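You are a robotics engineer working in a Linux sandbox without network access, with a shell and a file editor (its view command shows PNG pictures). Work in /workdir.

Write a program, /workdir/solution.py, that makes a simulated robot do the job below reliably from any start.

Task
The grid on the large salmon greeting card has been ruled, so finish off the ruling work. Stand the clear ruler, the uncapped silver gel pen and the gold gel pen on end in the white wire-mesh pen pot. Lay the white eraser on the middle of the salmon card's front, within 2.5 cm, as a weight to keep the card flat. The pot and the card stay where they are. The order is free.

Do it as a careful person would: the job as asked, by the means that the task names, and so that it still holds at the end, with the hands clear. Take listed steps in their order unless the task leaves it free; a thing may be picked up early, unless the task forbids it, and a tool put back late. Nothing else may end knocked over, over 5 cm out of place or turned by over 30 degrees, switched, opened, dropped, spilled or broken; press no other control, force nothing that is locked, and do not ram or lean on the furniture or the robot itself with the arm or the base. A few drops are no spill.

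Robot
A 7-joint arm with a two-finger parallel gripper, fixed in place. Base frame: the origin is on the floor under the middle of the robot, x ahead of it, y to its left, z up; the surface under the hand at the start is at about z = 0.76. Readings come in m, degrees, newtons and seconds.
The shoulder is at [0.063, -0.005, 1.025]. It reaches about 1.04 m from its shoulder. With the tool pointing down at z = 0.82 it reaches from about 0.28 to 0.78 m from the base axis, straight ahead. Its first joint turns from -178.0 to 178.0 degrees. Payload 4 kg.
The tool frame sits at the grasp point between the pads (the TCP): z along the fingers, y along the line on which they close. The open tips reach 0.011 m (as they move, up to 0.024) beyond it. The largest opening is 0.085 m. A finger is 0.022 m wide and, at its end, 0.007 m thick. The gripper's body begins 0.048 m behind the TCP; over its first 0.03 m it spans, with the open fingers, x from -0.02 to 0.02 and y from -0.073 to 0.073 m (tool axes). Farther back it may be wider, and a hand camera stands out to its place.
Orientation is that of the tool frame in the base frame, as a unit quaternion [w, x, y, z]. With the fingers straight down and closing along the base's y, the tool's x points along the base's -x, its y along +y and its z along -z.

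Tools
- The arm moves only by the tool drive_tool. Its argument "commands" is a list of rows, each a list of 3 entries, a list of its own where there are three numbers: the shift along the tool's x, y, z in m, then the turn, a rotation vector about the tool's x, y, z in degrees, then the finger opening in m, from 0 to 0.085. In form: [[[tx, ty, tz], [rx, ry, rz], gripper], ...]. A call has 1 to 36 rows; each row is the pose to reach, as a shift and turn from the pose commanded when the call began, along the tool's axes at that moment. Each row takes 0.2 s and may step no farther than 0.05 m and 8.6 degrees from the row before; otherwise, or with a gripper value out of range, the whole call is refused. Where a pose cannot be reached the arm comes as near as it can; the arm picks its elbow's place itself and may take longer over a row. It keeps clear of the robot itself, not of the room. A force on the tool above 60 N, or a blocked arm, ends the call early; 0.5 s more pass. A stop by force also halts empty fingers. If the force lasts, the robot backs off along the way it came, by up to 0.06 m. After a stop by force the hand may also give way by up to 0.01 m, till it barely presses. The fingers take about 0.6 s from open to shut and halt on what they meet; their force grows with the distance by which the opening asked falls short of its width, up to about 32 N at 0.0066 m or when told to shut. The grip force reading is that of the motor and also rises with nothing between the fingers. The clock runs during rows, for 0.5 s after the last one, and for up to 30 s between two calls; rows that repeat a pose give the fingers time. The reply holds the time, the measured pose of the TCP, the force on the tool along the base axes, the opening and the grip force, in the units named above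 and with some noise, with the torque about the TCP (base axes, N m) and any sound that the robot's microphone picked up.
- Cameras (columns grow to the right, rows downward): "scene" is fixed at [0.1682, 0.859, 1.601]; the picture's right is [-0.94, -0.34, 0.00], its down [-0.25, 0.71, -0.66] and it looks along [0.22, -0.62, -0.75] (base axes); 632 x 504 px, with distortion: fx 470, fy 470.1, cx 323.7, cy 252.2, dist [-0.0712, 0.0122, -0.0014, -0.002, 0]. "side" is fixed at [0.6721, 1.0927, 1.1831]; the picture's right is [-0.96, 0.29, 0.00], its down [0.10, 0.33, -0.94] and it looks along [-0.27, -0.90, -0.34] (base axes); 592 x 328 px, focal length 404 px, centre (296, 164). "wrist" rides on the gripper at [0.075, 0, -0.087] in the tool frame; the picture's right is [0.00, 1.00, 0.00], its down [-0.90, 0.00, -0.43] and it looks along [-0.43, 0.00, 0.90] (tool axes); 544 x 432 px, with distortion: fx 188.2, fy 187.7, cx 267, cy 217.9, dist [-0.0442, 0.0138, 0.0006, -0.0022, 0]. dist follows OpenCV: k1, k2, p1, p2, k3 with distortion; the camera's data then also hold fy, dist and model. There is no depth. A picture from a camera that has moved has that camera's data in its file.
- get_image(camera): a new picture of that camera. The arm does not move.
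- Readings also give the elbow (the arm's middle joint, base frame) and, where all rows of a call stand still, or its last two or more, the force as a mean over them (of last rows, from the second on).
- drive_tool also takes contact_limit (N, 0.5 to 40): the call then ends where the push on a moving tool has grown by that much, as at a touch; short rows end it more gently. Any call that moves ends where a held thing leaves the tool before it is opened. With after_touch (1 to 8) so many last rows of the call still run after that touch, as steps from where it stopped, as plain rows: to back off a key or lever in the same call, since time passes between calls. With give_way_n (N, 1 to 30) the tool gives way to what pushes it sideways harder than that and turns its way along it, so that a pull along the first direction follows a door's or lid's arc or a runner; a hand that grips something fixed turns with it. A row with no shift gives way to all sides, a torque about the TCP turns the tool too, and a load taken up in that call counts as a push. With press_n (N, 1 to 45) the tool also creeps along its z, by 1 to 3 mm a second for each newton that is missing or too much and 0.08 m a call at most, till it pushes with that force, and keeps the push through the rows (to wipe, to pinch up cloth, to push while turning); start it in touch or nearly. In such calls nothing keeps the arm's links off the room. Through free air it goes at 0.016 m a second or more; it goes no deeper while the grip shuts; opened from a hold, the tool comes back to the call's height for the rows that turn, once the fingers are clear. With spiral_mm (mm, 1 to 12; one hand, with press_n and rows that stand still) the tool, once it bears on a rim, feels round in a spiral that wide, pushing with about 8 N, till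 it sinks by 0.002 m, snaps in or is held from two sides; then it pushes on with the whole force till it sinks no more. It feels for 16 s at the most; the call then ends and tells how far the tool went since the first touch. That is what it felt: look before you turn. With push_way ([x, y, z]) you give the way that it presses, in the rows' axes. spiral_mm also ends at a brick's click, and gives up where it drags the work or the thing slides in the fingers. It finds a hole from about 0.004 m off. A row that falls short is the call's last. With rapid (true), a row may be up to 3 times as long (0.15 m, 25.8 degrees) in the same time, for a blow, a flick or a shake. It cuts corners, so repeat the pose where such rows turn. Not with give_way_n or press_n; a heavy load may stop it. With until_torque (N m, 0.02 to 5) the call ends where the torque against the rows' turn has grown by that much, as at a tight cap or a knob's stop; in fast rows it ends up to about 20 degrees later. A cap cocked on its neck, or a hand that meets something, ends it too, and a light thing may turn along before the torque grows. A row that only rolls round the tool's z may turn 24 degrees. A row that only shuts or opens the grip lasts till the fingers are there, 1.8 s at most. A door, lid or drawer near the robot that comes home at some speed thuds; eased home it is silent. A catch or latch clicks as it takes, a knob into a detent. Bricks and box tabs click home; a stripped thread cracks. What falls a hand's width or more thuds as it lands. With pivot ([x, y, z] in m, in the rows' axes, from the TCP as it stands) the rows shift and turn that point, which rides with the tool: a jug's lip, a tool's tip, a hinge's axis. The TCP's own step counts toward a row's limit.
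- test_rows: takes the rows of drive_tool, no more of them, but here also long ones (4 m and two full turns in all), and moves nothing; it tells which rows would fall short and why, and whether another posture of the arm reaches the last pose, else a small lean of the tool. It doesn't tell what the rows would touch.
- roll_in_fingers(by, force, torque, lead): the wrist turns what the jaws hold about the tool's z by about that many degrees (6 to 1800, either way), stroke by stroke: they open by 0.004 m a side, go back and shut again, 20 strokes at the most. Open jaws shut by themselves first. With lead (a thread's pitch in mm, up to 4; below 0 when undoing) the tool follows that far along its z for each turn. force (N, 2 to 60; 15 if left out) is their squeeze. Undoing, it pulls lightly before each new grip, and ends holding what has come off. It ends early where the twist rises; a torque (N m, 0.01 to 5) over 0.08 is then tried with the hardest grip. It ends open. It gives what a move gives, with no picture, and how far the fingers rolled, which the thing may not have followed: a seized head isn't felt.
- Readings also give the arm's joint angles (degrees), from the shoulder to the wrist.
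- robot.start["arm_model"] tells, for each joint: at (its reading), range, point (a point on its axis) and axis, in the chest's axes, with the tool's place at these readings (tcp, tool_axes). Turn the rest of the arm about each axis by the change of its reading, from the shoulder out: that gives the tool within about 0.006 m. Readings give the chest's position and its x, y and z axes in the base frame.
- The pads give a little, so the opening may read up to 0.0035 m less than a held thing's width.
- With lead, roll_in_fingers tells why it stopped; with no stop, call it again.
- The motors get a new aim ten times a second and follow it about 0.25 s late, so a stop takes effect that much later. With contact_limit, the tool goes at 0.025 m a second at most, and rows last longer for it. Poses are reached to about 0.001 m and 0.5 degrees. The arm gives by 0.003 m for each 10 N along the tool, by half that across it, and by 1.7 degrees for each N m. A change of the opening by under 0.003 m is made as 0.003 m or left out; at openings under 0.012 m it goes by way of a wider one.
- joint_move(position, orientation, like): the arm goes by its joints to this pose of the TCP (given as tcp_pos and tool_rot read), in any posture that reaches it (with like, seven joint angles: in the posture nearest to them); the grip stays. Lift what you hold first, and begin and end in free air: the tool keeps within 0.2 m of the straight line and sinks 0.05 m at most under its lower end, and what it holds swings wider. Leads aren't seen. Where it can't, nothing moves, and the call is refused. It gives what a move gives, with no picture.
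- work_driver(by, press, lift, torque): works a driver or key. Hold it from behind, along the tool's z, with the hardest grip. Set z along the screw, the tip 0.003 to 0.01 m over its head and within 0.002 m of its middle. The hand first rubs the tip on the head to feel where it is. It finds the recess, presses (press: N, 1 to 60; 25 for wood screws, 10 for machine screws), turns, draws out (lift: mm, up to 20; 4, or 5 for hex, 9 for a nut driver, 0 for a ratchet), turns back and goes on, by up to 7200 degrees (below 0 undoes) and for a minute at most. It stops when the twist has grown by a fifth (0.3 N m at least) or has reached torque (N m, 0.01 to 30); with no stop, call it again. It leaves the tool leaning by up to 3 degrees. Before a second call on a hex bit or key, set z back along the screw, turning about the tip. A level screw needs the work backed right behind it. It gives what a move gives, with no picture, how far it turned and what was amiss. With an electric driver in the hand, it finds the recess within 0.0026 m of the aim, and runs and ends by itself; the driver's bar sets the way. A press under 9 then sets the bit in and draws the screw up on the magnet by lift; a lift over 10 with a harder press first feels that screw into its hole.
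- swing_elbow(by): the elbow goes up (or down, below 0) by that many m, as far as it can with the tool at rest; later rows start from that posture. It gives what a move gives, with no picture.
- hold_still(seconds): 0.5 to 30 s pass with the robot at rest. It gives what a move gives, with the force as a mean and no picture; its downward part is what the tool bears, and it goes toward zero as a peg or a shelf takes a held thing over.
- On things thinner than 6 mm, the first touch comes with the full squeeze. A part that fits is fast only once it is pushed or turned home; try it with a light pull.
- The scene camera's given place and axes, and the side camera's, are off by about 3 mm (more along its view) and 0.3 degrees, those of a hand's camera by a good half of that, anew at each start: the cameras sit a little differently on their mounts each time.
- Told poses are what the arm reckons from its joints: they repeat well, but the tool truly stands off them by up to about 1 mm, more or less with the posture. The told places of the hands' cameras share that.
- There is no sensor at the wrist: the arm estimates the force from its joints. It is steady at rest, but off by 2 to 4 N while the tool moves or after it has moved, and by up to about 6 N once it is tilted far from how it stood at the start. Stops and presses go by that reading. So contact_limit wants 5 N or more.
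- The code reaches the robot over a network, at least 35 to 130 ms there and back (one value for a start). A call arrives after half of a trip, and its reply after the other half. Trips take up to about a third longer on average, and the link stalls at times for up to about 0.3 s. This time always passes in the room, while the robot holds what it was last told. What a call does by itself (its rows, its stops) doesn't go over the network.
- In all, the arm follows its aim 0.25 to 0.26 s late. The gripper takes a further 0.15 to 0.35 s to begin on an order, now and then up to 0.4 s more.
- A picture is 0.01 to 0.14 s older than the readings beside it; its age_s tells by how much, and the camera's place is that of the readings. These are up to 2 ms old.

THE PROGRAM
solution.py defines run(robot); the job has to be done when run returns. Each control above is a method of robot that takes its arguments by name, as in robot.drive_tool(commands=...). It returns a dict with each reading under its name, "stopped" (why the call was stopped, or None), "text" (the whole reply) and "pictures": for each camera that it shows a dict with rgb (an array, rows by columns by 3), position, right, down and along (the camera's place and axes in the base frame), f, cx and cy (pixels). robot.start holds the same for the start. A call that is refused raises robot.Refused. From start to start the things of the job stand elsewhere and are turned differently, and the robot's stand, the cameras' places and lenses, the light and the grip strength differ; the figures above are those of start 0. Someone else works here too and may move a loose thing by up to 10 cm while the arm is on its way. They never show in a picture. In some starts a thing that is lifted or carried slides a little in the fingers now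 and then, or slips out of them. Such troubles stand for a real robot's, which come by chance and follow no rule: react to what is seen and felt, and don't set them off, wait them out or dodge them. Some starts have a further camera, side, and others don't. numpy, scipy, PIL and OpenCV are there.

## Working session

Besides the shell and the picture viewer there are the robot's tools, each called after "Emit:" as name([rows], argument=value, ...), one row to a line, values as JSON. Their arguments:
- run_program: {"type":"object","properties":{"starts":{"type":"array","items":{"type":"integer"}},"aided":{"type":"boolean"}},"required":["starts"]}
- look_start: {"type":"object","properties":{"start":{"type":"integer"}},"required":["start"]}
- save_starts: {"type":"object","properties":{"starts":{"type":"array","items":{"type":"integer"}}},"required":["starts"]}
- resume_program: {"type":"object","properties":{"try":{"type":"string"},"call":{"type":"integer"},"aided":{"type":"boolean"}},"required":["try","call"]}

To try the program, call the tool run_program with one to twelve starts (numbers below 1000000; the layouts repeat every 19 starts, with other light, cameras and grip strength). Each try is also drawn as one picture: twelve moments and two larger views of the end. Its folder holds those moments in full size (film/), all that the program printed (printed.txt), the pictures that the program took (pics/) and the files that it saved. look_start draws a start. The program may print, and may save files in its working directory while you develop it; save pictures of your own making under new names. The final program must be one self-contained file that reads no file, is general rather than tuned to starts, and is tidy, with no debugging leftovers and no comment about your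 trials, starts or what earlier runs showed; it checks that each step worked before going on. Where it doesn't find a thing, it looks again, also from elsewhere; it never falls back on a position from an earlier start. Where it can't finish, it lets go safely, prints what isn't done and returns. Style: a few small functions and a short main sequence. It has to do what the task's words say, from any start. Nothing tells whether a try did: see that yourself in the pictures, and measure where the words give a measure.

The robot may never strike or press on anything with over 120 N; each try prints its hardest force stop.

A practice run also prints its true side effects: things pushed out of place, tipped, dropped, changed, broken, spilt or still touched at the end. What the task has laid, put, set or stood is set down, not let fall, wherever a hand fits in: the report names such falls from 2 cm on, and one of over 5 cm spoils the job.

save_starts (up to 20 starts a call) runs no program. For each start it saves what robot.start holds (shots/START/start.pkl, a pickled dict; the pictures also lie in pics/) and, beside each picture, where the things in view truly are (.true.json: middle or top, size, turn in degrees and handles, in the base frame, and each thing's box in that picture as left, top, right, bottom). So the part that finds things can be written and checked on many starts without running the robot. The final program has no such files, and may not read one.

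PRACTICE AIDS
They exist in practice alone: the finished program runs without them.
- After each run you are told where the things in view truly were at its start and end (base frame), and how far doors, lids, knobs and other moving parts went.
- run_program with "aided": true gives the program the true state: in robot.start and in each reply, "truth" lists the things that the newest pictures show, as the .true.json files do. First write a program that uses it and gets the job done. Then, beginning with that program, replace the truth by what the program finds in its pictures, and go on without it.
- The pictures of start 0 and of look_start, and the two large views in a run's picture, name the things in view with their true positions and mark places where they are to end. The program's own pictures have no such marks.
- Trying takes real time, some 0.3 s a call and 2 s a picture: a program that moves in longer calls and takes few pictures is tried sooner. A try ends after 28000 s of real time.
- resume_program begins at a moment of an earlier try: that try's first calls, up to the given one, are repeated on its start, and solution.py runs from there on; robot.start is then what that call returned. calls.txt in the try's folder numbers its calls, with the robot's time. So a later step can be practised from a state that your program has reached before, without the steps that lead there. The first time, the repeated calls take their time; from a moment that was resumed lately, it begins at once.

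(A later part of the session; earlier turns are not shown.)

```bash
cd /workdir && ls && ls runs | tail -20 && wc -l src/*.py && python st.py runs/016_*
```

```text
__pycache__
avg.py
br.py
brief.py
corners.pkl
crop.py
data.py
e1.py
ed.py
ev1.py
ev2.py
ev3.py
evh.py
geo.py
held.py
ik2.py
ik3.py
kin.py
lib0.py
m1.py
mk.sh
mont.py
o1.txt
o2.txt
old
pick.py
pics
plan_test.py
runs
shots
show.py
solution.py
src
st.py
start0
summ.py
t1.py
t10.py
t11.py
t12.py
t2.py
t3.py
t4.py
t5.py
t6.py
t7.py
t8.py
t9.py
v
013_start17
013_start5
013_start6
013_start8
014_start11
014_start6
015_start100
015_start101
015_start102
015_start103
015_start104
015_start105
016_start106
016_start107
016_start108
016_start109
016_start110
016_start111
016_start112
016_start113
   64 src/a_head.py
  121 src/b_motion.py
  211 src/c_vision.py
  447 src/d_steps.py
   55 src/z_aided.py
   66 src/z_debug.py
  964 total
== runs/016_start106 Done. | t 348.7 pictures 43 | 
    hold 18 silver gel pen 0.38 pivot -2 slide 0 err [-1. -0. -2.]
== runs/016_start107 Done. | t 333.3 pictures 46 | 
    hold 15 silver gel pen 0.33 pivot 39 slide 1 err [-15.   1.  29.]
== runs/016_start108 Done. | t 332.9 pictures 43 | 
    hold 18 silver gel pen 0.39 pivot -1 slide 0 err [ 2.  2. -0.]
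== runs/016_start109 Setback: the move was stopped in row 10: the held thing left the tool; the commanded pose is now the measured one. | Done. | t 388.9 pictures 53 | 
    STOP stopped in row 10: the held thing left the tool; the commanded pose is now the measured on
    SETBACK
    fit 11 eraser reach 0.12 0.36 [0.515 0.579] 172 err [-51. 264.]
    hold 27 silver gel pen 0.39 pivot -1 slide 0 err [ 2. -0. -1.]
    find_close 42 clear ruler 0.22 [0.374 0.3  ] 5 moved [11.  0.] err [-62. -27.]
== runs/016_start110 Setback: the silver gel pen is not in the fingers as planned. | Done. | t 360.5 pictures 47 | 
    close_on 14 silver gel pen 0.56 [0.368  0.1799] 1 moved [-11.  -2.] err [-12.  -0.]
    SETBACK
    hold 21 silver gel pen 0.38 pivot -1 slide 0 err [ 2.  0. -1.]
    find_close 36 clear ruler 0.20 [0.233 0.245] 106 moved [8. 1.] err [ -3. -65.]
== runs/016_start111 Done. | t 331.3 pictures 43 | 
== runs/016_start112 Setback: the clear ruler was not found. | Setback: the clear ruler was not found. | Setback: the clear ruler was not found. | Setback: the clear ruler was not found. | Done. | t 623.0 pictures 94 | 
    find_close 8 eraser 0.37 [0.485 0.487] 87 moved [-7.  9.] err [  2. -26.]
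    fit 8 eraser reach 0.12 0.69 [0.486 0.503] 89 err [  3. -10.]
    find_close 9 eraser 0.21 [0.496 0.497] 85 moved [10. -6.] err [ 23. -41.]
    hold 18 gold gel pen 0.59 pivot 1 slide 2 err [10.  0.  4.]
    hold 22 gold gel pen 0.50 pivot 1 slide 2 err [10.  1.  3.]
    touch seat True left 6.8
    fit 36 clear ruler reach 0.12 0.30 [0.38  0.383] 88 err [101.   5.]
    fit 41 clear ruler reach 0.12 0.30 [0.38 0.38] 88 err [101.   2.]
    fit 43 clear ruler reach 0.12 0.32 [0.255 0.392] 90 err [-24.  14.]
    fit 49 clear ruler reach 0.12 0.29 [0.381 0.39 ] 88 err [102.  12.]
    SETBACK
    fit 51 clear ruler reach 0.12 0.33 [0.255 0.413] 90 err [-24.  35.]
    fit 57 clear ruler reach 0.12 0.32 [0.254 0.402] 90 err [-25.  24.]
    SETBACK
    fit 64 clear ruler reach 0.12 0.31 [0.38  0.369] 88 err [101.  -9.]
    SETBACK
    fit 65 clear ruler reach 0.12 0.30 [0.38  0.383] 88 err [101.   5.]
    fit 70 clear ruler reach 0.12 0.31 [0.254 0.414] 90 err [-25.  36.]
    fit 71 clear ruler reach 0.12 0.32 [0.379 0.361] 88 err [100. -17.]
    SETBACK
    fit 73 clear ruler reach 0.12 0.32 [0.255 0.392] 90 err [-24.  14.]
    fit 74 clear ruler reach 0.12 0.31 [0.38  0.384] 88 err [101.   6.]
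== runs/016_start113 Setback: the clear ruler does not jut out far enough. | Done. | t 392.6 pictures 47 | 
    find_close 35 clear ruler 0.11 [0.224 0.527] 1 moved [  1. -11.] err [-56.  32.]
    SETBACK
('close_on', 'clear ruler') 8 med 0.66 [(0.6, '016_start106/36'), (0.61, '016_start113/40'), (0.62, '016_start110/40')]
('close_on', 'eraser') 9 med 0.38 [(0.27, '016_start109/18'), (0.33, '016_start106/9'), (0.36, '016_start109/9')]
('close_on', 'gold gel pen') 8 med 0.61 [(0.56, '016_start112/17'), (0.59, '016_start108/24'), (0.59, '016_start110/27')]
('close_on', 'silver gel pen') 9 med 0.57 [(0.56, '016_start108/14'), (0.56, '016_start109/23'), (0.56, '016_start110/14')]
('find_close', 'clear ruler') 22 med 0.70 [(0.11, '016_start113/35'), (0.2, '016_start110/36'), (0.22, '016_start109/42')]
('find_close', 'eraser') 11 med 0.68 [(0.21, '016_start112/9'), (0.37, '016_start112/8'), (0.65, '016_start109/8')]
('find_close', 'gold gel pen') 9 med 0.62 [(0.57, '016_start112/15'), (0.58, '016_start112/16'), (0.61, '016_start108/23')]
('find_close', 'silver gel pen') 9 med 0.62 [(0.61, '016_start109/22'), (0.62, '016_start107/13'), (0.62, '016_start108/13')]
('fit', 'clear ruler') 40 med 0.62 [(0.29, '016_start112/49'), (0.3, '016_start112/36'), (0.3, '016_start112/41')]
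('fit', 'eraser') 20 med 0.61 [(0.36, '016_start109/11'), (0.56, '016_start113/11'), (0.57, '016_start108/11')]
('fit', 'gold gel pen') 8 med 0.59 [(0.55, '016_start113/22'), (0.56, '016_start108/22'), (0.58, '016_start107/25')]
('fit', 'pen pot') 58 med 0.62 [(0.27, '016_start112/84'), (0.29, '016_start112/18'), (0.37, '016_start112/29')]
('fit', 'salmon card') 25 med 0.95 [(0.93, '016_start106/10'), (0.93, '016_start106/6'), (0.93, '016_start109/10')]
('fit', 'silver gel pen') 9 med 0.60 [(0.56, '016_start111/12'), (0.59, '016_start109/21'), (0.59, '016_start110/15')]
('fit', "table's edge") 9 med 0.55 [(0.39, '016_start108/34'), (0.47, '016_start106/34'), (0.52, '016_start113/34')]
('hold', 'clear ruler') 17 med 0.60 [(0.5, '016_start112/84'), (0.51, '016_start107/40'), (0.52, '016_start112/88')]
('hold', 'gold gel pen') 16 med 0.69 [(0.5, '016_start112/22'), (0.51, '016_start107/28'), (0.59, '016_start112/18')]
('hold', 'silver gel pen') 17 med 0.45 [(0.33, '016_start107/15'), (0.38, '016_start106/18'), (0.38, '016_start110/21')]
('table', 'clear ruler') 32 med 0.32 [(0.48, '016_start112/38'), (0.4, '016_start112/76'), (0.38, '016_start112/68')]
('table', 'eraser') 4 med 0.67 [(0.69, '016_start109/15'), (0.68, '016_start109/14'), (0.67, '016_start109/13')]
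('table', 'gold gel pen') 8 med 0.42 [(0.46, '016_start106/31'), (0.44, '016_start111/31'), (0.43, '016_start113/31')]
('table', 'silver gel pen') 8 med 0.41 [(0.43, '016_start113/21'), (0.43, '016_start109/30'), (0.42, '016_start106/21')]
```

```bash
cd /workdir && cat src/a_head.py src/b_motion.py
```

```text
"""Lays the eraser on the salmon card and stands both gel pens and the ruler in the pen pot.

Everything is found with the wrist camera. The ruler is too thin to be pinched off the table,
so it is first slid part way over the table's edge.
"""
from collections import namedtuple
from functools import lru_cache

import cv2
import numpy as np
from scipy.spatial.transform import Rotation

ERASER, SILVER, GOLD, RULER = "eraser", "silver gel pen", "gold gel pen", "clear ruler"
POT, CARD, EDGE = "pen pot", "salmon card", "table's edge"

# Heights above the floor and sizes, in m.
TABLE, CARD_TOP, POT_FLOOR, POT_RIM, PEN_TOPS, RULER_TOP = 0.760, 0.765, 0.764, 0.858, 0.9, 0.98
POT_RADIUS, CARD_SIDES = 0.040, (0.14, 0.185)
LENGTH = {ERASER: 0.062, SILVER: 0.141, GOLD: 0.150, RULER: 0.210}
WIDTH = {ERASER: 0.022, SILVER: 0.009, GOLD: 0.012, RULER: 0.032}
FACE = {ERASER: 0.012, SILVER: 0.0045, GOLD: 0.005, RULER: 0.001}

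# The arm, and the hand in the tool frame.
SHOULDER, UPPER_ARM, FOREARM, WRIST_TO_TCP = np.array([0.06, 0.0, 1.025]), 0.421, 0.314, 0.31
OPEN, OPEN_TIP = 0.085, np.array([0.0086, 0.0428, 0.011])
SHUT_TIP, HOLE_CORNER = 0.0235, np.array([-0.011, 0, 0.0185])
# Balls (x, y, z, radius) that enclose the fingers, their links, the cameras and the wrist.
HAND_BALLS = np.array(
    [(0, side * y, z, r) for side in (-1, 1)
     for y, z, r in ((0.02, 0.008, 0.016), (0.035, -0.02, 0.018), (0.05, -0.06, 0.022))]
    + [(0.075, 0, -0.097, 0.03), (-0.055, 0, -0.11, 0.03)]
    + [(0, 0, z, 0.046) for z in (-0.09, -0.13, -0.18, -0.24)])

Place = namedtuple("Place", "xy angle")


class Setback(Exception):
    """A step did not work out and has to be begun again."""


def wrap(angle, period=360):
    return (angle + period / 2) % period - period / 2


def direction(angle):
    return np.array([np.cos(np.radians(angle)), np.sin(np.radians(angle))])


def bearing(vector):
    return np.degrees(np.arctan2(vector[1], vector[0]))


def distance(a, b):
    return np.linalg.norm(a - b, axis=-1)


def at(xy, z):
    return np.array([xy[0], xy[1], z])


def turned(axis, angle):
    return Rotation.from_euler(axis, angle, degrees=True).as_matrix()


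# ---------------------------------------------------------------- moving

def tool_axes(angles):
    """Tool axes for (heading, pitch, roll). The camera sits opposite the heading; at pitch 0 the
    fingers point down, at 90 along the heading; roll turns the hand about the heading."""
    heading, pitch, roll = angles
    return turned("ZXY", [heading, roll, 180 - pitch])


def outward(xy):
    return bearing(xy[:2] - SHOULDER[:2])


def in_range(heading, xy):
    """The heading, give or take whole turns, that the last joint can reach above xy."""
    middle = outward(xy) - 180
    return middle + wrap(heading - middle)


def posture(tcp, angles):
    """Joint angles that reach a pose with the elbow up."""
    axes = tool_axes(angles)
    wrist = tcp - WRIST_TO_TCP * axes[:, 2] - SHOULDER
    reach = np.linalg.norm(wrist)
    bend = np.arccos(np.clip((reach**2 - UPPER_ARM**2 - FOREARM**2) / (2 * UPPER_ARM * FOREARM), -1, 1))
    lean = np.arccos(wrist[2] / reach) - np.arctan2(FOREARM * np.sin(bend), UPPER_ARM + FOREARM * np.cos(bend))
    swing, lean, bend = bearing(wrist), np.degrees(lean), np.degrees(bend)
    twist, flex, spin = Rotation.from_matrix(turned("ZY", [swing, lean + bend]).T @ axes).as_euler("ZYZ", degrees=True)
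    spin = 180 + angles[0] - swing + wrap(swing - angles[0] - spin)
    return np.array([swing, lean, 0, bend, -twist, flex, spin])


def joint_room(tcp, angles):
    """Degrees left to the nearest joint limit in a pose; the first joint stays clear of the mast."""
    q = posture(tcp, angles)
    return min(105 - q[0], 145 - q[3], q[3] - 10, 170 - abs(q[4]), 117 - q[5], 170 - abs(q[6]))


class Hand:
    """The robot's hand, moved in the base frame."""

    def __init__(self, robot):
        self.robot, self.opening, self.angles = robot, OPEN, np.zeros(3)
        self.camera_error = np.zeros(3)
        self.read(robot.start)

    def read(self, reply):
        turn = Rotation.from_quat(np.roll(reply["tool_rot"], -1))
        heading, roll, flip = turn.as_euler("ZXY", degrees=True)
        near = self.angles[0]
        self.angles = np.array([near + wrap(heading - near), wrap(180 - flip), roll])
        self.tcp, self.axes = np.array(reply["tcp_pos"]), turn.as_matrix()
        self.width, self.stopped = reply["gripper_width"], reply["stopped"]

    def point(self, offset):
        return self.tcp + self.axes @ offset

    def row(self, pose, offset):
        axes = tool_axes(pose[3:])
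        shift = self.axes.T @ (pose[:3] - axes @ offset - self.tcp)
        turn = Rotation.from_matrix(self.axes.T @ axes).as_rotvec(degrees=True)
        return [shift.tolist(), turn.tolist(), self.opening]

    def move(self, target, angles=None, offset=np.zeros(3), step=0.04, turn=7, **options):
        """Takes the tool point `offset` straight to `target` while the angles change evenly."""
        first = np.r_[self.point(offset), self.angles]
        last = np.r_[target, self.angles if angles is None else angles]
        swept = np.abs(last - first)[3:].sum()
        length = distance(last[:3], first[:3]) + np.radians(swept) * np.linalg.norm(offset)
        count = int(np.ceil(max(length / step, swept / turn, 1)))
        poses = np.linspace(first, last, count + 1)[1:]
        for part in np.array_split(poses, int(np.ceil(max(count / 34, swept / 150)))):
            self.read(self.robot.drive_tool(commands=[self.row(pose, offset) for pose in part], **options))
            if self.stopped:
                if "contact_limit" in options:
                    return
                raise Setback(f"the move was {self.stopped}")
            if distance(self.point(offset), part[-1, :3]) > 0.01:
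                raise Setback("the arm fell short of a pose")

    def lift(self, by, **options):
        self.move(self.tcp + [0, 0, by], **options)

    def rise(self, z):
        """Goes straight up; once above the pot's rim the fingers come to point nearly down."""
        heading, pitch, _ = self.angles
        if self.tcp[2] < 0.87:
            self.move(at(self.tcp, 0.88), step=0.025)
        if self.tcp[2] < z - 0.005:
            self.move(at(self.tcp, z), (heading, max(pitch, -10), 0))
        if pitch > 0:
            self.move(self.tcp, (heading, -10, 0))

    def touch_down(self, depth):
        """Sinks until something is felt; tells whether that happened within `depth`."""
        self.lift(-depth, step=0.003, contact_limit=5)
        return bool(self.stopped)

    def grip(self, *openings):
        self.opening = openings[-1]
        rows = [[[0, 0, 0], [0, 0, 0], opening] for opening in openings for _ in range(3)]
        self.read(self.robot.drive_tool(commands=rows))

    def holds(self, name):
        return self.opening == 0 and abs(self.width - WIDTH[name]) < 0.005

    def jump(self, tcp, angles):
        """Goes by the joints, which also brings the elbow back up."""
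        turn = np.roll(Rotation.from_matrix(tool_axes(angles)).as_quat(), 1)
        reply = self.robot.joint_move(position=tcp.tolist(), orientation=turn.tolist(),
                                      like=posture(tcp, angles).tolist())
        self.angles = np.array(angles)
        self.read(reply)

    def look(self):
        """A picture of the wrist camera, together with the state of the hand."""
        picture = self.robot.get_image(camera="wrist")["pictures"]["wrist"]
        return dict(picture, position=picture["position"] + self.axes @ self.camera_error,
                    tcp=self.tcp, axes=self.axes, opening=self.width)
```

```bash
cd /workdir && cat src/c_vision.py
```

```text
# ---------------------------------------------------------------- seeing

# How things look from above, as bars: from, to, half width in mm, and colour relative to the table's.
YELLOW = (1.1, 0.9, 0.5)
LOOKS = {
    ERASER: [(-39, 39, 19, 0.92), (-35, 35, 15, 0.8), (-31, 31, 11, 1.15)],
    SILVER: [(-72, 68, 9.5, 0.92), (-70, 60, 7.5, 0.8), (-62, 53, 3.8, 1.1), (-40, 53, 2, 1.35),
             (-70.5, -65, 4.5, 0.5), (53, 64, 3, 0.65), (64, 70.5, 1.2, 0.45)],
    GOLD: [(-75, 75, 9.5, 0.92), (-73, 73, 7.5, 0.8), (-65, -43, 3.8, 1.05), (-42, 48, 2.2, (1.25, 1.1, 0.7)),
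           (48, 66, 5, 0.75), (-75, -67, 4.5, YELLOW), (66, 75, 5, YELLOW)],
    RULER: [(-105, 105, 16, (1.06, 1.1, 1.2))],
}
RULER_HOLES = (-38, 0, 38)
# Lightness, yellowness and redness from red, green and blue.
TINTS = np.float32([(1 / 3, 1 / 3, 1 / 3), (0, 1, -1), (1, -1.3, 0.3)]).T
WEIGHTS = {ERASER: (1, 1, 1, 1, 2), SILVER: (1, 1, 1, 2, 2), GOLD: (1, 1, 1, 2, 3), RULER: (1, 1, 0.3, 1, 0.5)}
# The score from which a fit counts as found.
FOUND = {ERASER: 0.5, SILVER: 0.5, GOLD: 0.47, RULER: 0.5, POT: 0.3, CARD: 0.7, EDGE: 0.25}


def best_fit(fits):
    return max(fits, key=lambda fit: fit[0], default=(0, None))


def grid(middle, size, scale):
    return middle + scale * (np.indices((size, size))[::-1].transpose(1, 2, 0) - size // 2)


def plane_view(picture, middle, half, scale, axes=np.eye(3)):
    """The picture as it falls on the plane through `middle` along the first two axes.
    Returns the logarithm of its colours and a mask of the places that the hand does not hide."""
    columns, rows = (np.arange(-round(h / scale), round(h / scale) + 1) * scale for h in half)
    rays = middle - picture["position"] + columns[None, :, None] * axes[:, 0] + rows[:, None, None] * axes[:, 1]
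    depth = np.maximum(rays @ picture["along"], 1e-3)
    x, y = (np.clip(rays @ picture[axis] / depth, -2, 2) for axis in ("right", "down"))
    k1, k2, p1, p2, k3 = picture.get("dist", np.zeros(5))
    r2 = x * x + y * y
    radial = 1 + r2 * (k1 + r2 * (k2 + r2 * k3))
    u = picture["cx"] + picture["f"] * (x * radial + 2 * p1 * x * y + p2 * (r2 + 2 * x * x))
    v = picture["cy"] + picture.get("fy", picture["f"]) * (y * radial + p1 * (r2 + 2 * y * y) + 2 * p2 * x * y)
    height, width = picture["rgb"].shape[:2]
    beside = np.abs(x) - picture["opening"] / 0.29
    hand = (y > 0.6) | ((beside > 0) & (y > 0.06 + np.maximum(0.45 * (beside - 0.25), 0)))
    seen = (u > 1) & (u < width - 2) & (v > 1) & (v < height - 2) & ~hand
    colours = cv2.remap(np.float32(picture["rgb"]), np.float32(u), np.float32(v), cv2.INTER_LINEAR,
                        borderMode=cv2.BORDER_REPLICATE)
    return np.log(colours + 8), seen


def camera_error(pictures):
    """How far the camera sits from its told place, judged by where the open fingertips show."""
    picture = dict(pictures[0], rgb=np.max([picture["rgb"] for picture in pictures], axis=0))
    tcp, axes, scale = picture["tcp"], picture["axes"], 0.00025
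    y, x = np.mgrid[-8:9, -40:41]
    corner = ((x < 0) & (abs(y) < 5)) * -np.sign(y) / 40 + ((y > 0) & (abs(x) < 5)) * np.sign(x) / 8
    tips = []
    for mirror in np.array([(1, 1, 1), (1, -1, 1)]):
        colours, _ = plane_view(picture, tcp + axes @ (OPEN_TIP * mirror), (0.018, 0.01), scale, axes * mirror)
        match = cv2.matchTemplate(np.exp(colours.mean(axis=2)), np.float32(corner), cv2.TM_CCORR)
        tips.append((OPEN_TIP + at(grid(0, len(match), scale).reshape(-1, 2)[match.argmax()], 0)) * mirror)
    told = axes.T @ (picture["position"] - tcp)
    shrink = 2 * OPEN_TIP[1] / distance(*tips)
    return OPEN_TIP * (1, 0, 1) - shrink * (np.mean(tips, axis=0) - told) - told


def features(colours, seen, scale):
    """Edge direction (two layers), and lightness, yellowness and redness against the surroundings."""
    blurred = cv2.GaussianBlur(colours, (0, 0), max(0.0007 / scale, 0.7))
    tints = (blurred - np.median(blurred, axis=(0, 1))) @ TINTS
    dx, dy = (cv2.Sobel(tints[..., :2], -1, *order, scale=1 / 8) for order in ((1, 0), (0, 1)))
    energy = (dx * dx + dy * dy).sum(axis=2)
    energy += max(3 * np.median(energy[seen]) if seen.any() else 0, (6 * scale) ** 2)
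    edges = np.dstack([(dx * dx - dy * dy).sum(axis=2), (2 * dx * dy).sum(axis=2)]) / energy[..., None]
    coarse = np.uint8(np.clip(tints * 100 + 128, 0, 255))
    contrast = tints - (cv2.medianBlur(coarse, int(0.04 / scale) * 2 + 1) - 127.5) / 100
    return np.float32(np.dstack([edges, 0.7 * np.tanh(contrast / (0.2, 0.12, 0.25))]) * seen[..., None])


@lru_cache(maxsize=None)
def pattern(name, scale, angle):
    """The features of a drawing of the thing, and the window within which they count."""
    points = grid(0, 6 * round((LENGTH[name] / 2 + 0.02) / scale) + 3, scale / 3 * 1000)
    along, across = points @ direction(angle), np.abs(points @ direction(angle + 90))
    drawing = np.ones(along.shape + (3,), np.float32)
    for first, last, half, colour in LOOKS[name]:
        drawing[(along > first) & (along < last) & (across < half)] = colour
    for hole in RULER_HOLES * (name == RULER):
        drawing[np.hypot((along - hole) / 15, across / 5.5) < 1] = 1
    drawing = cv2.GaussianBlur(np.log(drawing), (0, 0), 1.5)[1::3, 1::3]
    window = ((np.abs(along) < LENGTH[name] * 500 + 12) & (across < WIDTH[name] * 500 + 7))[1::3, 1::3]
    rows, columns = (slice(index.min(), index.max() + 1) for index in np.nonzero(window))
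    layers = features(drawing, window, scale)[rows, columns] * np.float32(WEIGHTS[name])
    return layers / np.linalg.norm(layers), np.float32(window[rows, columns])


def likeness(layers, template, window):
    """Normalised correlation of the template with the layers around each of their points."""
    overlap = sum(cv2.filter2D(layer, -1, part, borderType=cv2.BORDER_CONSTANT)
                  for layer, part in zip(cv2.split(layers), cv2.split(template)))
    energy = cv2.filter2D((layers**2).sum(axis=2), -1, window, borderType=cv2.BORDER_CONSTANT)
    return overlap / np.sqrt(np.maximum(energy, 0) + 0.03 * window.sum())


def scan(picture, name, middle, reach, angles, scale):
    """For each point around `middle`: how well the thing fits there, and at which angle."""
    half = reach + LENGTH[name] / 2 + 0.015
    colours, seen = plane_view(picture, at(middle, TABLE + FACE[name]), (half, half), scale)
    layers = features(colours, seen, scale) * np.float32(WEIGHTS[name])
    scores = np.array([likeness(layers, *pattern(name, scale, angle % 360)) for angle in angles])
    points = grid(middle, len(seen), scale)
    near = distance(points, middle) <= reach
    return scores.max(axis=0)[near], points[near], np.array(angles)[scores.argmax(axis=0)][near]


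def close_fit(picture, name, place):
    """The score and place of the best fit close to a guess, whichever way round the thing lies."""
    flips = (0, 180) if name in (SILVER, GOLD) else (0,)
    angles = [round(place.angle) + flip + turn for flip in flips for turn in range(-4, 5)]
    scores, points, turns = scan(picture, name, place.xy, 0.012, angles, 0.001)
    return scores.max(), Place(points[scores.argmax()], turns[scores.argmax()])


def thing_fit(picture, name, middle, reach, allowed):
    """The score and place of the best fit of a lying thing among the allowed points."""
    scores, points, turns = scan(picture, name, middle, reach, range(0, 180, 4), 0.002)
    scores[~allowed(points)] = 0
    fits = []
    while len(fits) < 3 and scores.max() > 0:
        best = scores.argmax()
        fits.append(close_fit(picture, name, Place(points[best], turns[best])))
        scores[distance(points, points[best]) < 0.015] = 0
    return best_fit(fits)


def ring_scores(picture, middle, reach, z):
    """For each point around `middle`: how much of a light ring of the pot's size lies around it."""
    scale, size = 0.002, 2 * round(reach / 0.002) + 1
    colours, seen = plane_view(picture, at(middle, z), (reach + 0.05, reach + 0.05), scale)
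    light = np.where(seen, cv2.GaussianBlur(colours.mean(axis=2), (0, 0), 0.5), np.float32("nan"))
    ridges = []
    for angle in range(0, 360, 8):
        inner, ring, outer = (cv2.getRectSubPix(light, (size, size), len(light) // 2 + r / scale * direction(angle))
                              for r in POT_RADIUS + np.array([-0.004, 0, 0.004]))
        ridges += [np.tanh((ring - side) / 0.05) for side in (inner, outer)]
    return np.nan_to_num(ridges).mean(axis=0), grid(middle, size, scale)


def pot_fit(picture, middle, reach, allowed):
    """The score and place of the pot, from the rings of its rim and its base."""
    (rim, points), (base, _) = (ring_scores(picture, middle, reach, z) for z in (POT_RIM, POT_FLOOR))
    scores = (0.75 * rim + 0.25 * base) * allowed(points)
    return scores.max(), Place(points.reshape(-1, 2)[scores.argmax()], 0)


def card_fit(picture, middle, reach, allowed):
    """The share of the card that shows as one salmon patch, and the middle of that patch."""
    scale = 0.002
    colours, seen = plane_view(picture, at(middle, CARD_TOP), (reach + 0.12, reach + 0.12), scale)
    seen &= allowed(grid(middle, len(seen), scale))
    if not seen.any():
        return 0, None
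    table = np.median(colours[seen], axis=0)
    red, green, blue = cv2.split(cv2.GaussianBlur(colours, (0, 0), 1) - table)
    salmon = seen & (red - green > 0.15) & (green - blue > -0.03) & (red > -0.5)
    salmon = cv2.morphologyEx(np.uint8(salmon), cv2.MORPH_OPEN, np.ones((5, 5)))
    fits = []
    for outline in cv2.findContours(salmon, cv2.RETR_EXTERNAL, cv2.CHAIN_APPROX_SIMPLE)[0]:
        centre, sides, angle = cv2.minAreaRect(outline)
        if (np.sort(sides) * scale < np.add(CARD_SIDES, 0.025)).all():
            xy = middle + (np.array(centre) - len(salmon) // 2) * scale
            share = cv2.contourArea(outline) * scale**2 / np.prod(CARD_SIDES)
            fits.append((min(share, 1 / share), Place(xy, angle)))
    return best_fit(fits)


def edge_fit(picture, middle, reach):
    """How clearly the table's near edge shows, and a point on it with the inward direction."""
    fits = []
    for angle in range(-10, 11):
        colours, seen = plane_view(picture, at(middle, TABLE), (reach, 0.12), 0.001, turned("Z", angle))
        green = colours[..., 1]
        step = (np.tanh(green[:, 4:] - green[:, :-4]) * seen[:, 4:] * seen[:, :-4]).mean(axis=0)
        fits.append((step.max(), Place(middle + (step.argmax() - len(step) // 2) * 0.001 * direction(angle), angle)))
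    return best_fit(fits)


def marks(pictures, hold, tilt, first, last):
    """The marks across a held thing that all the pictures agree on, if it were at this tilt."""
    slopes = []
    for picture in pictures:
        axes = picture["axes"] @ turned("Y", -tilt)
        middle = picture["tcp"] + picture["axes"] @ hold.pinch + axes[:, 0] * (first + last) / 2
        colours, _ = plane_view(picture, middle, ((last - first) / 2, WIDTH[hold.name] / 4 + 0.0005), 0.001, axes)
        slopes.append(cv2.Sobel(cv2.GaussianBlur(colours, (0, 0), 0.8) @ TINTS, -1, 1, 0, scale=1 / 8))
    agreed = np.maximum(np.min(slopes, axis=0), 0) + np.minimum(np.max(slopes, axis=0), 0)
    return np.float32(np.tanh(agreed / (0.03, 0.02, 0.04)))


def hold_fit(pictures, hold):
    """The score and the hold that fit best, judged against the picture taken as the thing was gripped."""
    picture, tilt, length = hold.gripped
    end, slides = round(length / 0.002) * 0.002 + 0.004, np.arange(-12, 13) * 0.001
    template = np.pad(marks([picture], hold, tilt, 0.02, end), ((0, 0), (0, 100), (0, 0)))
    fits = []
    for pivot in range(-15, 45):
        layers = marks(pictures, hold, tilt + pivot, 0.02 + slides[0], end + 0.1 + slides[-1])
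        scores = cv2.matchTemplate(layers, template, cv2.TM_CCORR_NORMED)[0] - 15 * np.abs(slides)
        fits.append((scores.max(), hold._replace(tilt=tilt + pivot, length=length + slides[scores.argmax()])))
    return best_fit(fits)
```

```bash
cd /workdir && cat src/d_steps.py src/z_debug.py mk.sh
```

```text
# ---------------------------------------------------------------- finding

LOOKOUTS = np.array([(0.42, -0.02), (0.45, 0.28), (0.35, 0.52), (0.58, 0.3)])


class Job:
    """What is known of the table: where things were last seen, and what is in the hand and the pot."""

    def __init__(self, robot):
        self.hand, self.places, self.standing, self.hold = Hand(robot), {}, [], None

    @property
    def pot(self):
        return self.places[POT].xy

    @property
    def pot_top(self):
        return RULER_TOP if RULER in self.standing else PEN_TOPS if self.standing else POT_RIM

    @property
    def travel(self):
        """The height at which the fingers pass over everything."""
        return max(self.pot_top, PEN_TOPS) + 0.045

    def look_down(self, xy):
        """A picture from high above, with xy ahead of the fingers."""
        hand, way, z = self.hand, outward(xy), max(self.travel + 0.035, 1.02)
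        radius = np.clip(distance(xy, SHOULDER[:2]), 0.36, 0.52)
        hand.rise(z)
        if 0 < hand.opening < OPEN:
            hand.grip(OPEN)
        hand.jump(at(SHOULDER[:2] + radius * direction(way) + 0.15 * direction(way - 90), z), (way - 100, -25, 0))
        return hand.look()

    def on_table(self, points):
        return (points - self.places[EDGE].xy) @ direction(self.places[EDGE].angle) > 0

    def may_lie(self, points):
        """Which points are on the table, within reach and not in the pot."""
        return self.on_table(points) & (distance(points, SHOULDER[:2]) < 0.82) & (distance(points, self.pot) > POT_RADIUS)

    def fit(self, picture, name, middle, reach):
        if name == EDGE:
            return edge_fit(picture, middle, reach)
        if name in LENGTH:
            return thing_fit(picture, name, middle, reach, self.may_lie)
        return (pot_fit if name == POT else card_fit)(picture, middle, reach, self.on_table)

    def spot(self, picture, name, near=None):
        """Tells whether a thing shows near its last place, or near another thing, and notes where."""
        score, place = self.fit(picture, name, self.places[near or name].xy, 0.12)
        if score >= FOUND[name]:
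            self.places[name] = place
        return score >= FOUND[name]

    def survey(self, names):
        """Looks over the whole table and notes the likeliest place of each of the things."""
        pictures = [self.look_down(xy) for xy in LOOKOUTS]
        if not self.places:
            self.hand.camera_error += camera_error(pictures)
        for name in names:
            fits = [self.fit(picture, name, xy, 0.3) for picture, xy in zip(pictures, LOOKOUTS)]
            self.places[name] = best_fit(fits)[1] or Place(LOOKOUTS[1], 0)

    def find(self, name):
        """Looks down at a thing's last place, then over the whole table, then from one side."""
        for attempt, aside in enumerate([0, 0, 0.08]):
            if attempt == 1:
                self.survey([name])
            xy = self.places[name].xy
            if self.spot(self.look_down(xy + aside * direction(outward(xy) - 90)), name):
                return self.places[name]
        raise Setback(f"the {name} was not found")

    def find_close(self, name):
        """The place of the thing that the hand is over."""
        picture = self.hand.look()
        score, place = close_fit(picture, name, self.places[name])
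        if score > FOUND[name] + 0.05 and distance(place.xy, self.places[name].xy) < 0.006:
            self.places[name] = place
        elif not self.spot(picture, name):
            self.find(name)
        return self.places[name]


# ---------------------------------------------------------------- taking things up

Grip = namedtuple("Grip", "tcp angles")
OVERHANG = 0.062


class Hold(namedtuple("Hold", "name pinch tilt length gripped origin")):
    """A thing in the fingers: from the tool point `pinch` its foot is `length` away, `tilt` off the tool's x."""

    def point(self, above_foot=0.0):
        return self.pinch + (self.length - above_foot) * turned("Y", -self.tilt)[:, 0]


def pot_room(job, grip):
    """Gap between the hand in a pose and the pot with what leans out of it."""
    balls = grip.tcp + HAND_BALLS[:, :3] @ tool_axes(grip.angles).T
    apart, z = distance(balls[:, :2], job.pot), balls[:, 2]
    drums = [(POT_RADIUS, TABLE, POT_RIM)] + bool(job.standing) * [(0.06, POT_RIM, job.pot_top)]
    gaps = [np.hypot(np.maximum(apart - radius, 0), z - np.clip(z, low, high)) for radius, low, high in drums]
    return np.min(gaps - HAND_BALLS[:, 3])


def ease(job, grip):
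    """1 where the joints and the hand have room to spare in a pose, 0 or less where they have none."""
    return min(1, joint_room(*grip) / 12, pot_room(job, grip) / 0.015)


def easiest(job, grips):
    """The first of the grips that has room enough on the way up, or else the one that has most."""
    eases = [min(ease(job, Grip(tcp + [0, 0, up], angles)) for up in (0, 0.03, 0.06, 0.1)) for tcp, angles in grips]
    if max(eases) <= 0:
        raise Setback("no grip is within reach")
    return grips[int(np.argmax(eases))]


def table_grip(place, reach, pitch):
    """Pose with the fingertips on the table astride a thing, `reach` along it from its middle."""
    xy = place.xy + reach * direction(place.angle)
    angles = np.array([in_range(place.angle + 180 * (reach < 0), xy), pitch, 0])
    low_corner = direction(-pitch) @ (SHUT_TIP, 0.011)
    return Grip(at(xy - 0.02 * tool_axes(angles)[:2, 2], TABLE + low_corner), angles)


def eraser_grip(job, name, place):
    return easiest(job, [table_grip(Place(place.xy, place.angle + turn), 0, pitch)
                         for pitch in (-25, -35) for turn in (0, 180)])


def pen_grip(job, name, place):
    """Near the writing end where there is room, so that the pen comes to stand on its back end."""
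    front, back = LENGTH[name] / 2 - 0.022, 0.014 - LENGTH[name] / 2
    return easiest(job, [table_grip(place, reach, pitch) for reach in (front, back) for pitch in (-12, -25, -35)])


def overhang_grip(job, name, place):
    """Pose with the fingers astride the end of the ruler that juts over the table's edge."""
    edge = job.places[EDGE]
    askew = wrap(place.angle - edge.angle, 180)
    if abs(askew) > 8 or LENGTH[name] / 2 - (place.xy - edge.xy) @ direction(edge.angle) < OVERHANG - 0.008:
        raise Setback(f"the {name} does not jut out far enough")
    angles = np.array([in_range(edge.angle + askew + 180, place.xy), -20, 0])
    pinch = at(place.xy + 0.072 * direction(angles[0]), TABLE + FACE[name])
    return Grip(pinch - 0.01 * tool_axes(angles)[:, 2], angles)


def approach(job, name, plan, opening, back=0.0):
    """Brings the open hand just over a thing, and follows it until the picture agrees."""
    hand, place = job.hand, job.places[name]
    for _ in range(6):
        grip = plan(job, name, place)
        over = grip.tcp + at(back * direction(grip.angles[0]), 0.03)
        if hand.opening != opening:
            hand.grip(opening)
        if distance(over, hand.tcp) > 0.025 or np.abs(grip.angles - hand.angles).max() > 15:
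            hand.rise(job.travel)
            hand.move(at(over, job.travel), grip.angles)
        hand.move(over, grip.angles, step=0.025)
        last, place = place, job.find_close(name)
        grip = plan(job, name, place)
        if distance(place.xy, last.xy) < 0.005 and np.abs(grip.angles - hand.angles).max() < 5 and hand.opening == opening:
            return grip
    raise Setback(f"the {name} could not be fixed in the picture")


def close_on(job, name):
    """Shuts the fingers and notes how the thing lies in them."""
    hand = job.hand
    hand.grip(WIDTH[name] + 0.006, 0.0)
    back = direction(hand.angles[0] + 180)
    expected = hand.tcp[:2] + ((job.places[name].xy - hand.tcp[:2]) @ back) * back
    picture = hand.look()
    score, place = close_fit(picture, name, Place(expected, hand.angles[0]))
    if not hand.holds(name) or score < FOUND[name] / 2 or distance(place.xy, expected) > 0.01:
        raise Setback(f"the {name} is not in the fingers as planned")
    tilt = -hand.angles[1]
    axis = turned("Y", -tilt)[:, 0]
    middle = hand.axes.T @ (at(place.xy, TABLE + FACE[name]) - hand.tcp) * (1, 0, 1)
    reach = middle[0] / axis[0]
    length = reach + LENGTH[name] / 2
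    job.hold = Hold(name, middle - reach * axis, tilt, length, (picture, tilt, length), Grip(hand.tcp, hand.angles))


def pick_up(job, name, plan):
    hand = job.hand
    job.find(name)
    grip = approach(job, name, plan, WIDTH[name] + 0.024)
    hand.move(grip.tcp + [0, 0, 0.017], grip.angles, step=0.01)
    hand.touch_down(0.022)
    hand.lift(0.0012)
    close_on(job, name)
    hand.move(at(hand.tcp, job.travel), step=0.025)


def check_held(job):
    if not job.hand.holds(job.hold.name):
        raise Setback(f"the {job.hold.name} has slipped out")


def let_go(job):
    """Opens the fingers a little and takes them up out of the way."""
    name, job.hold = job.hold.name, None
    job.hand.grip(WIDTH[name] + 0.008, WIDTH[name] + 0.02)
    job.hand.lift(0.04, step=0.01)


def recover(job):
    """Lays what is still in the fingers back where it was taken up, and frees the hand."""
    hand = job.hand
    if job.hold and hand.holds(job.hold.name):
        tcp, (heading, _, _) = job.hold.origin
        hand.rise(hand.tcp[2] + max(job.travel - 0.03 - hand.point(job.hold.point())[2], 0))
        hand.move(at(tcp, hand.tcp[2]), (heading, -min(job.hold.tilt, 40), 0))
        hand.move(tcp + [0, 0, 0.08])
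        hand.touch_down(0.083)
        let_go(job)
    job.hold = None
    hand.grip(min(hand.width + 0.015, OPEN))
    hand.rise(job.travel)


# ---------------------------------------------------------------- the eraser

def lay_eraser(job):
    hand = job.hand
    card = job.find(CARD).xy
    pick_up(job, ERASER, eraser_grip)
    middle = job.hold.point(LENGTH[ERASER] / 2)
    angles = (outward(card) - 180, hand.angles[1], 0)
    before = at(card - 0.12 * direction(outward(card)), job.travel - 0.025)
    hand.move(before, angles, middle)
    card = job.places[CARD].xy if job.spot(hand.look(), CARD) else job.find(CARD).xy
    hand.move(at(card, 0.85), angles, middle, step=0.025)
    hand.move(at(card, CARD_TOP + 0.035), angles, middle, step=0.025)
    check_held(job)
    if not hand.touch_down(0.04):
        raise Setback("the card was not felt")
    hand.lift(0.001)
    let_go(job)
    hand.move(before, angles, middle, step=0.025)
    picture = hand.look()
    job.spot(picture, CARD)
    score, place = job.fit(picture, ERASER, card, 0.1)
    if score < FOUND[ERASER] - 0.1 or distance(place.xy, job.places[CARD].xy) > 0.018:
        raise Setback("the eraser is not on the middle of the card")


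# ---------------------------------------------------------------- standing things in the pot

# Where a foot is set down, in m ahead and to the left of the pot's middle, and the lean (pitch, roll)
# given before letting go. The pens cross each other and leave the far side free for the ruler.
FIRST_PEN = [((-0.002, 0.013), (0, 12)), ((-0.002, 0.013), (0, 12)), ((0, 0), (0, 12))]
SECOND_PEN = [((-0.015, -0.013), (0, -12)), ((-0.015, 0.01), (0, 12)), ((0.012, -0.012), (0, -12))]
RULER_SLOTS = [((0.02, 0), (-6, 0)), ((0.023, 0), (-6, 0)), ((0.012, 0), (-6, 0))]


def pot_heading(pot):
    """The heading from which the arm has most room to work over the pot."""
    return max(outward(pot) + np.arange(-110, -50, 5),
               key=lambda heading: min(joint_room(at(pot, z), (heading, 75, 0)) for z in (0.88, 1.07)))


def measure_hold(job):
    """Nods the hand, so that only the held thing stays put in the pictures, and sees how it has slid."""
    hand, tcp, angles = job.hand, job.hand.tcp, job.hand.angles
    for _ in range(2):
        pictures = [hand.look()]
        for nod in ((2, -3, 0), (-2, -6, 0)):
            hand.move(tcp, angles + nod)
            pictures.append(hand.look())
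        check_held(job)
        score, hold = hold_fit(pictures, job.hold)
        if score > 0.22:
            job.hold = hold
            return pictures[0]
        hand.move(tcp, angles)
    raise Setback(f"the {job.hold.name} could not be made out in the fingers")


def seat(job, xy, heading):
    """Lowers the held thing upright at xy; tells whether its foot came to rest on the pot's floor."""
    hand, above = job.hand, max(job.pot_top, PEN_TOPS) + 0.015
    for _ in range(4):
        foot = job.hold.point()
        hand.move(at(xy, above), (heading, min(90 - job.hold.tilt, 82), 0), foot)
        measure_hold(job)
        if distance(job.hold.point(), foot) < 0.01:
            break
    foot = job.hold.point()
    hand.move(at(xy, above), (heading, min(90 - job.hold.tilt, 82), 0), foot)
    felt = hand.touch_down(above - POT_FLOOR + 0.012)
    check_held(job)
    if felt and hand.point(foot)[2] < POT_FLOOR + 0.012:
        return True
    hand.move(at(xy, above), offset=foot, step=0.02)
    return False


def stand_in_pot(job, slots):
    hand, name = job.hand, job.hold.name
    heading = pot_heading(job.pot)
    ahead, left = direction(heading), direction(heading + 90)
    hand.move(at(job.pot + 0.05 * ahead + 0.085 * left, job.travel), (heading, -job.hold.tilt, 0))
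    if not job.spot(measure_hold(job), POT):
        job.find(POT)
    for spot, lean in slots:
        if seat(job, job.pot + spot[0] * ahead + spot[1] * left, heading):
            break
    else:
        raise Setback(f"the {name} did not reach the pot's floor")
    foot = job.hold.point()
    hand.move(hand.point(foot) + [0, 0, 0.002], hand.angles + (0, *lean), foot, turn=3)
    check_held(job)
    job.hold = None
    hand.grip(WIDTH[name] + 0.016)
    hand.lift(0.05, step=0.01)
    job.standing.append(name)
    picture = job.look_down(job.pot)
    job.spot(picture, POT)
    score, place = job.fit(picture, name, job.pot, 0.3)
    if score > FOUND[name] + 0.03:
        job.standing.remove(name)
        job.places[name] = place
        raise Setback(f"the {name} is lying on the table")


def stand_pen(job, name):
    pick_up(job, name, pen_grip)
    stand_in_pot(job, SECOND_PEN if job.standing else FIRST_PEN)


# ---------------------------------------------------------------- the ruler

def hole_grip(xy, heading):
    """Pose with a corner of each finger in one of the ruler's outer holes."""
    angles = np.array([heading, -35, 0])
    return Grip(at(xy, TABLE) - tool_axes(angles) @ HOLE_CORNER, angles)


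def slide_ease(job, way):
    """How much room the arm, the hand and the ruler have along a way of (x, y, heading) rows."""
    eases = []
    for x, y, heading in np.vstack([np.linspace(a, b, 9) for a, b in zip(way, way[1:])]):
        xy, along = np.array([x, y]), direction(heading + 90)
        nearest = xy + along * np.clip((job.pot - xy) @ along, -LENGTH[RULER] / 2, LENGTH[RULER] / 2)
        gap = distance(nearest, job.pot) - POT_RADIUS - WIDTH[RULER] / 2
        eases += [ease(job, hole_grip(xy, heading)), gap / 0.02]
    return min(eases)


def slide_way(job, place):
    """The shortest roomy way that leaves the ruler jutting straight out over the table's edge."""
    edge = job.places[EDGE]
    inward, side = direction(edge.angle), direction(edge.angle + 90)
    ways = []
    for offset in np.arange(0.38, 0.6, 0.04):
        goal = edge.xy + (LENGTH[RULER] / 2 - OVERHANG) * inward + (offset - edge.xy @ side) * side
        for first in (in_range(place.angle + turn, place.xy) for turn in (90, -90)):
            for last in (in_range(edge.angle + turn, goal) for turn in (90, -90)):
                start, end = np.r_[place.xy, first], np.r_[goal, last]
                for moved, swung in ((0.5, 0.5), (0.7, 0.2), (0.3, 0.8), (1, 0), (0, 1)):
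                    cost = distance(goal, place.xy) + abs(last - first) / 400 + abs(moved - swung) / 50
                    ways.append((cost, [start, start + (end - start) * [moved, moved, swung], end]))
    fits = []
    for _, way in sorted(ways, key=lambda entry: entry[0]):
        fits.append((slide_ease(job, way), way))
        if fits[-1][0] >= 1:
            break
    room, way = best_fit(fits)
    if room <= 0:
        raise Setback("there is no room to slide the ruler")
    return way


def slide_ruler(job):
    """Pinches the ruler through its holes and slides it until one end juts over the table's edge."""
    hand = job.hand
    grip = approach(job, RULER, lambda job, _, place: hole_grip(place.xy, slide_way(job, place)[0][2]), 0.064, 0.03)
    way = slide_way(job, job.places[RULER])
    hand.move(grip.tcp + [0, 0, 0.01], grip.angles, step=0.015)
    hand.touch_down(0.018)
    hand.grip(0.052, 0.042)
    if hand.width < 0.045:
        raise Setback("the fingers missed the ruler's holes")
    hand.lift(0.0025)
    z = hand.point(HOLE_CORNER)[2]
    for x, y, heading in way[1:]:
        hand.move([x, y, z], (heading, -35, 0), HOLE_CORNER, step=0.01, turn=5)
    job.places[RULER] = Place(way[-1][:2], job.places[EDGE].angle)
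    hand.grip(0.06)
    hand.lift(0.04, step=0.02)


def stand_ruler(job):
    hand = job.hand
    job.find(RULER)
    slide_ruler(job)
    picture = job.look_down(job.places[RULER].xy)
    if not (job.spot(picture, RULER) and job.spot(picture, EDGE, near=RULER)):
        raise Setback("the ruler was not seen at the table's edge")
    grip = approach(job, RULER, overhang_grip, 0.05)
    hand.move(grip.tcp, grip.angles, step=0.004, contact_limit=6)
    if distance(hand.tcp, grip.tcp) > 0.004:
        raise Setback("the fingers did not get astride the ruler")
    close_on(job, RULER)
    hand.lift(0.015, step=0.01)
    hand.move(at(hand.tcp, job.travel), step=0.025)
    stand_in_pot(job, RULER_SLOTS)


# ---------------------------------------------------------------- the job

def get_bearings(job):
    job.survey([EDGE, POT, CARD, *LENGTH])
    job.find(POT)


def attempt(job, step, *arguments, tries=5):
    """Runs a step until it works; tells whether it did."""
    for _ in range(tries):
        try:
            step(job, *arguments)
            return True
        except (Setback, job.hand.robot.Refused) as trouble:
            print(f"Setback: {trouble}.")
        try:
            recover(job)
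        except (Setback, job.hand.robot.Refused) as trouble:
            print(f"Setback while freeing the hand: {trouble}.")
    return False


def run(robot):
    job = Job(robot)
    if not attempt(job, get_bearings, tries=2):
        print("Not done: nothing was moved, as the pen pot was not found.")
        return
    done = {ERASER: attempt(job, lay_eraser)}
    for pen in sorted((SILVER, GOLD), key=lambda pen: distance(job.places[pen].xy, job.pot)):
        done[pen] = attempt(job, stand_pen, pen)
    done[RULER] = attempt(job, stand_ruler, tries=6)
    left = [name for name in done if not done[name]]
    print(f"Not done: the {', the '.join(left)} could not be put in place." if left else "Done.")


# ---- development wrapper: records pictures, truth (if given) and fits
import pickle, sys, traceback
np.set_printoptions(suppress=True, precision=4, linewidth=200)
_run=run
def run(robot):
    F=open('log.txt','w'); S=dict(n=0,truth={},seen=[],t=0,hand=None)
    def log(*a): print(*a,file=F,flush=True)
    def tr(r):
        t=r.get('truth') or []
        if isinstance(t,dict): t=t.get('things',t)
        for x in t: S['truth'][x['name']]=x
        return [x['name'] for x in t]
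    tr(robot.start)
    class R:
        def __getattr__(_,k):
            f=getattr(robot,k)
            if k not in('drive_tool','joint_move','get_image'): return f
            def g(**kw):
                r=f(**kw)
                if k=='get_image': S['seen']=tr(r); return r
                S['t']=r['t']
                log('     ',k,len(kw.get('commands',[])),r['t'],r['tcp_pos'],r['joint angles'],r['ft_force'],r['gripper_width'],r['grasp_force'],(r['stopped'] or '')[:200],r.get('sound','')); return r
            return g
    look=Hand.look
    def look2(h):
        p=look(h); S['n']+=1; S['hand']=h
        st=[f.name for f in traceback.extract_stack()[:-1] if f.name not in('run','attempt','<listcomp>','<lambda>')][-2:]
        p['n']=S['n']
        pickle.dump(dict(pic=p,p=h.tcp,R=h.axes,angles=h.angles,truth=dict(S['truth']),seen=S['seen'],w=h.width,err=h.camera_error.copy()),open(f"p{S['n']:03d}_{'-'.join(st)}.pkl",'wb'))
        return p
    Hand.look=look2
    def true(name):
        t=S['truth'].get({CARD:'card front'}.get(name,name))
        if not t: return None
        c=np.array((t.get('centre') or t['top'])[:2]); a=t['yaw']+(90 if name in(SILVER,GOLD) else 0)
        return c
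    fit=Job.fit
    def fit2(j,p,name,middle,reach):
        s,pl=fit(j,p,name,middle,reach); c=true(name)
        log('fit',p['n'],name,'reach',reach,'%.2f'%s,pl and pl.xy,pl and pl.angle,'err',None if c is None or pl is None else ((pl.xy-c)*1000).round()); return s,pl
    Job.fit=fit2
    G=globals(); cf=close_fit; hf=hold_fit
    def cf2(p,name,place):
        s,pl=cf(p,name,place); who=sys._getframe(1).f_code.co_name; c=true(name)
        if who!='thing_fit': log(who,p['n'],name,'%.2f'%s,pl.xy,pl.angle,'moved',((pl.xy-place.xy)*1000).round(),'err',None if c is None else ((pl.xy-c)*1000).round())
        return s,pl
    def hf2(ps,hold):
        s,h=hf(ps,hold); t=S['truth'].get(hold.name); e=None
        if t and robot.start.get('truth'):
            m=ps[-1]['axes'].T@(np.array(t['centre'])-ps[-1]['tcp']); e=((h.point(LENGTH[h.name]/2-0.0045*(h.name==GOLD))-m)*1000).round()
        log('hold',ps[0]['n'],h.name,'%.2f'%s,'pivot %.0f slide %.0f'%(h.tilt-h.gripped[1],(h.length-h.gripped[2])*1000),'err',e)
        pickle.dump(hold._asdict()|dict(origin=None),open(f"h{ps[0]['n']:03d}.pkl",'wb'))
        return s,h
    G['close_fit']=cf2; G['hold_fit']=hf2
    td=Hand.touch_down
    def td2(h,d):
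        z=h.tcp[2]; r=td(h,d); log('touch',sys._getframe(1).f_code.co_name,r,'left %.1f'%((d-(z-h.tcp[2]))*1000)); return r
    Hand.touch_down=td2
    rec=recover
    def rec2(j):
        log('SETBACK'); p=robot.get_image(camera='scene')['pictures']['scene']; cv2.imwrite(f"setback{S['n']:03d}.png",p['rgb'][:,:,::-1]); rec(j)
    G['recover']=rec2
    _run(R())
    print('t',S['t'],'pictures',S['n'])
#!/bin/bash
cd /workdir
if [ "$1" = final ]; then cat src/a_head.py src/b_motion.py src/c_vision.py src/d_steps.py > solution.py
else cat src/a_head.py src/b_motion.py src/c_vision.py src/d_steps.py src/z_debug.py > solution.py; fi
python -m py_compile solution.py
```

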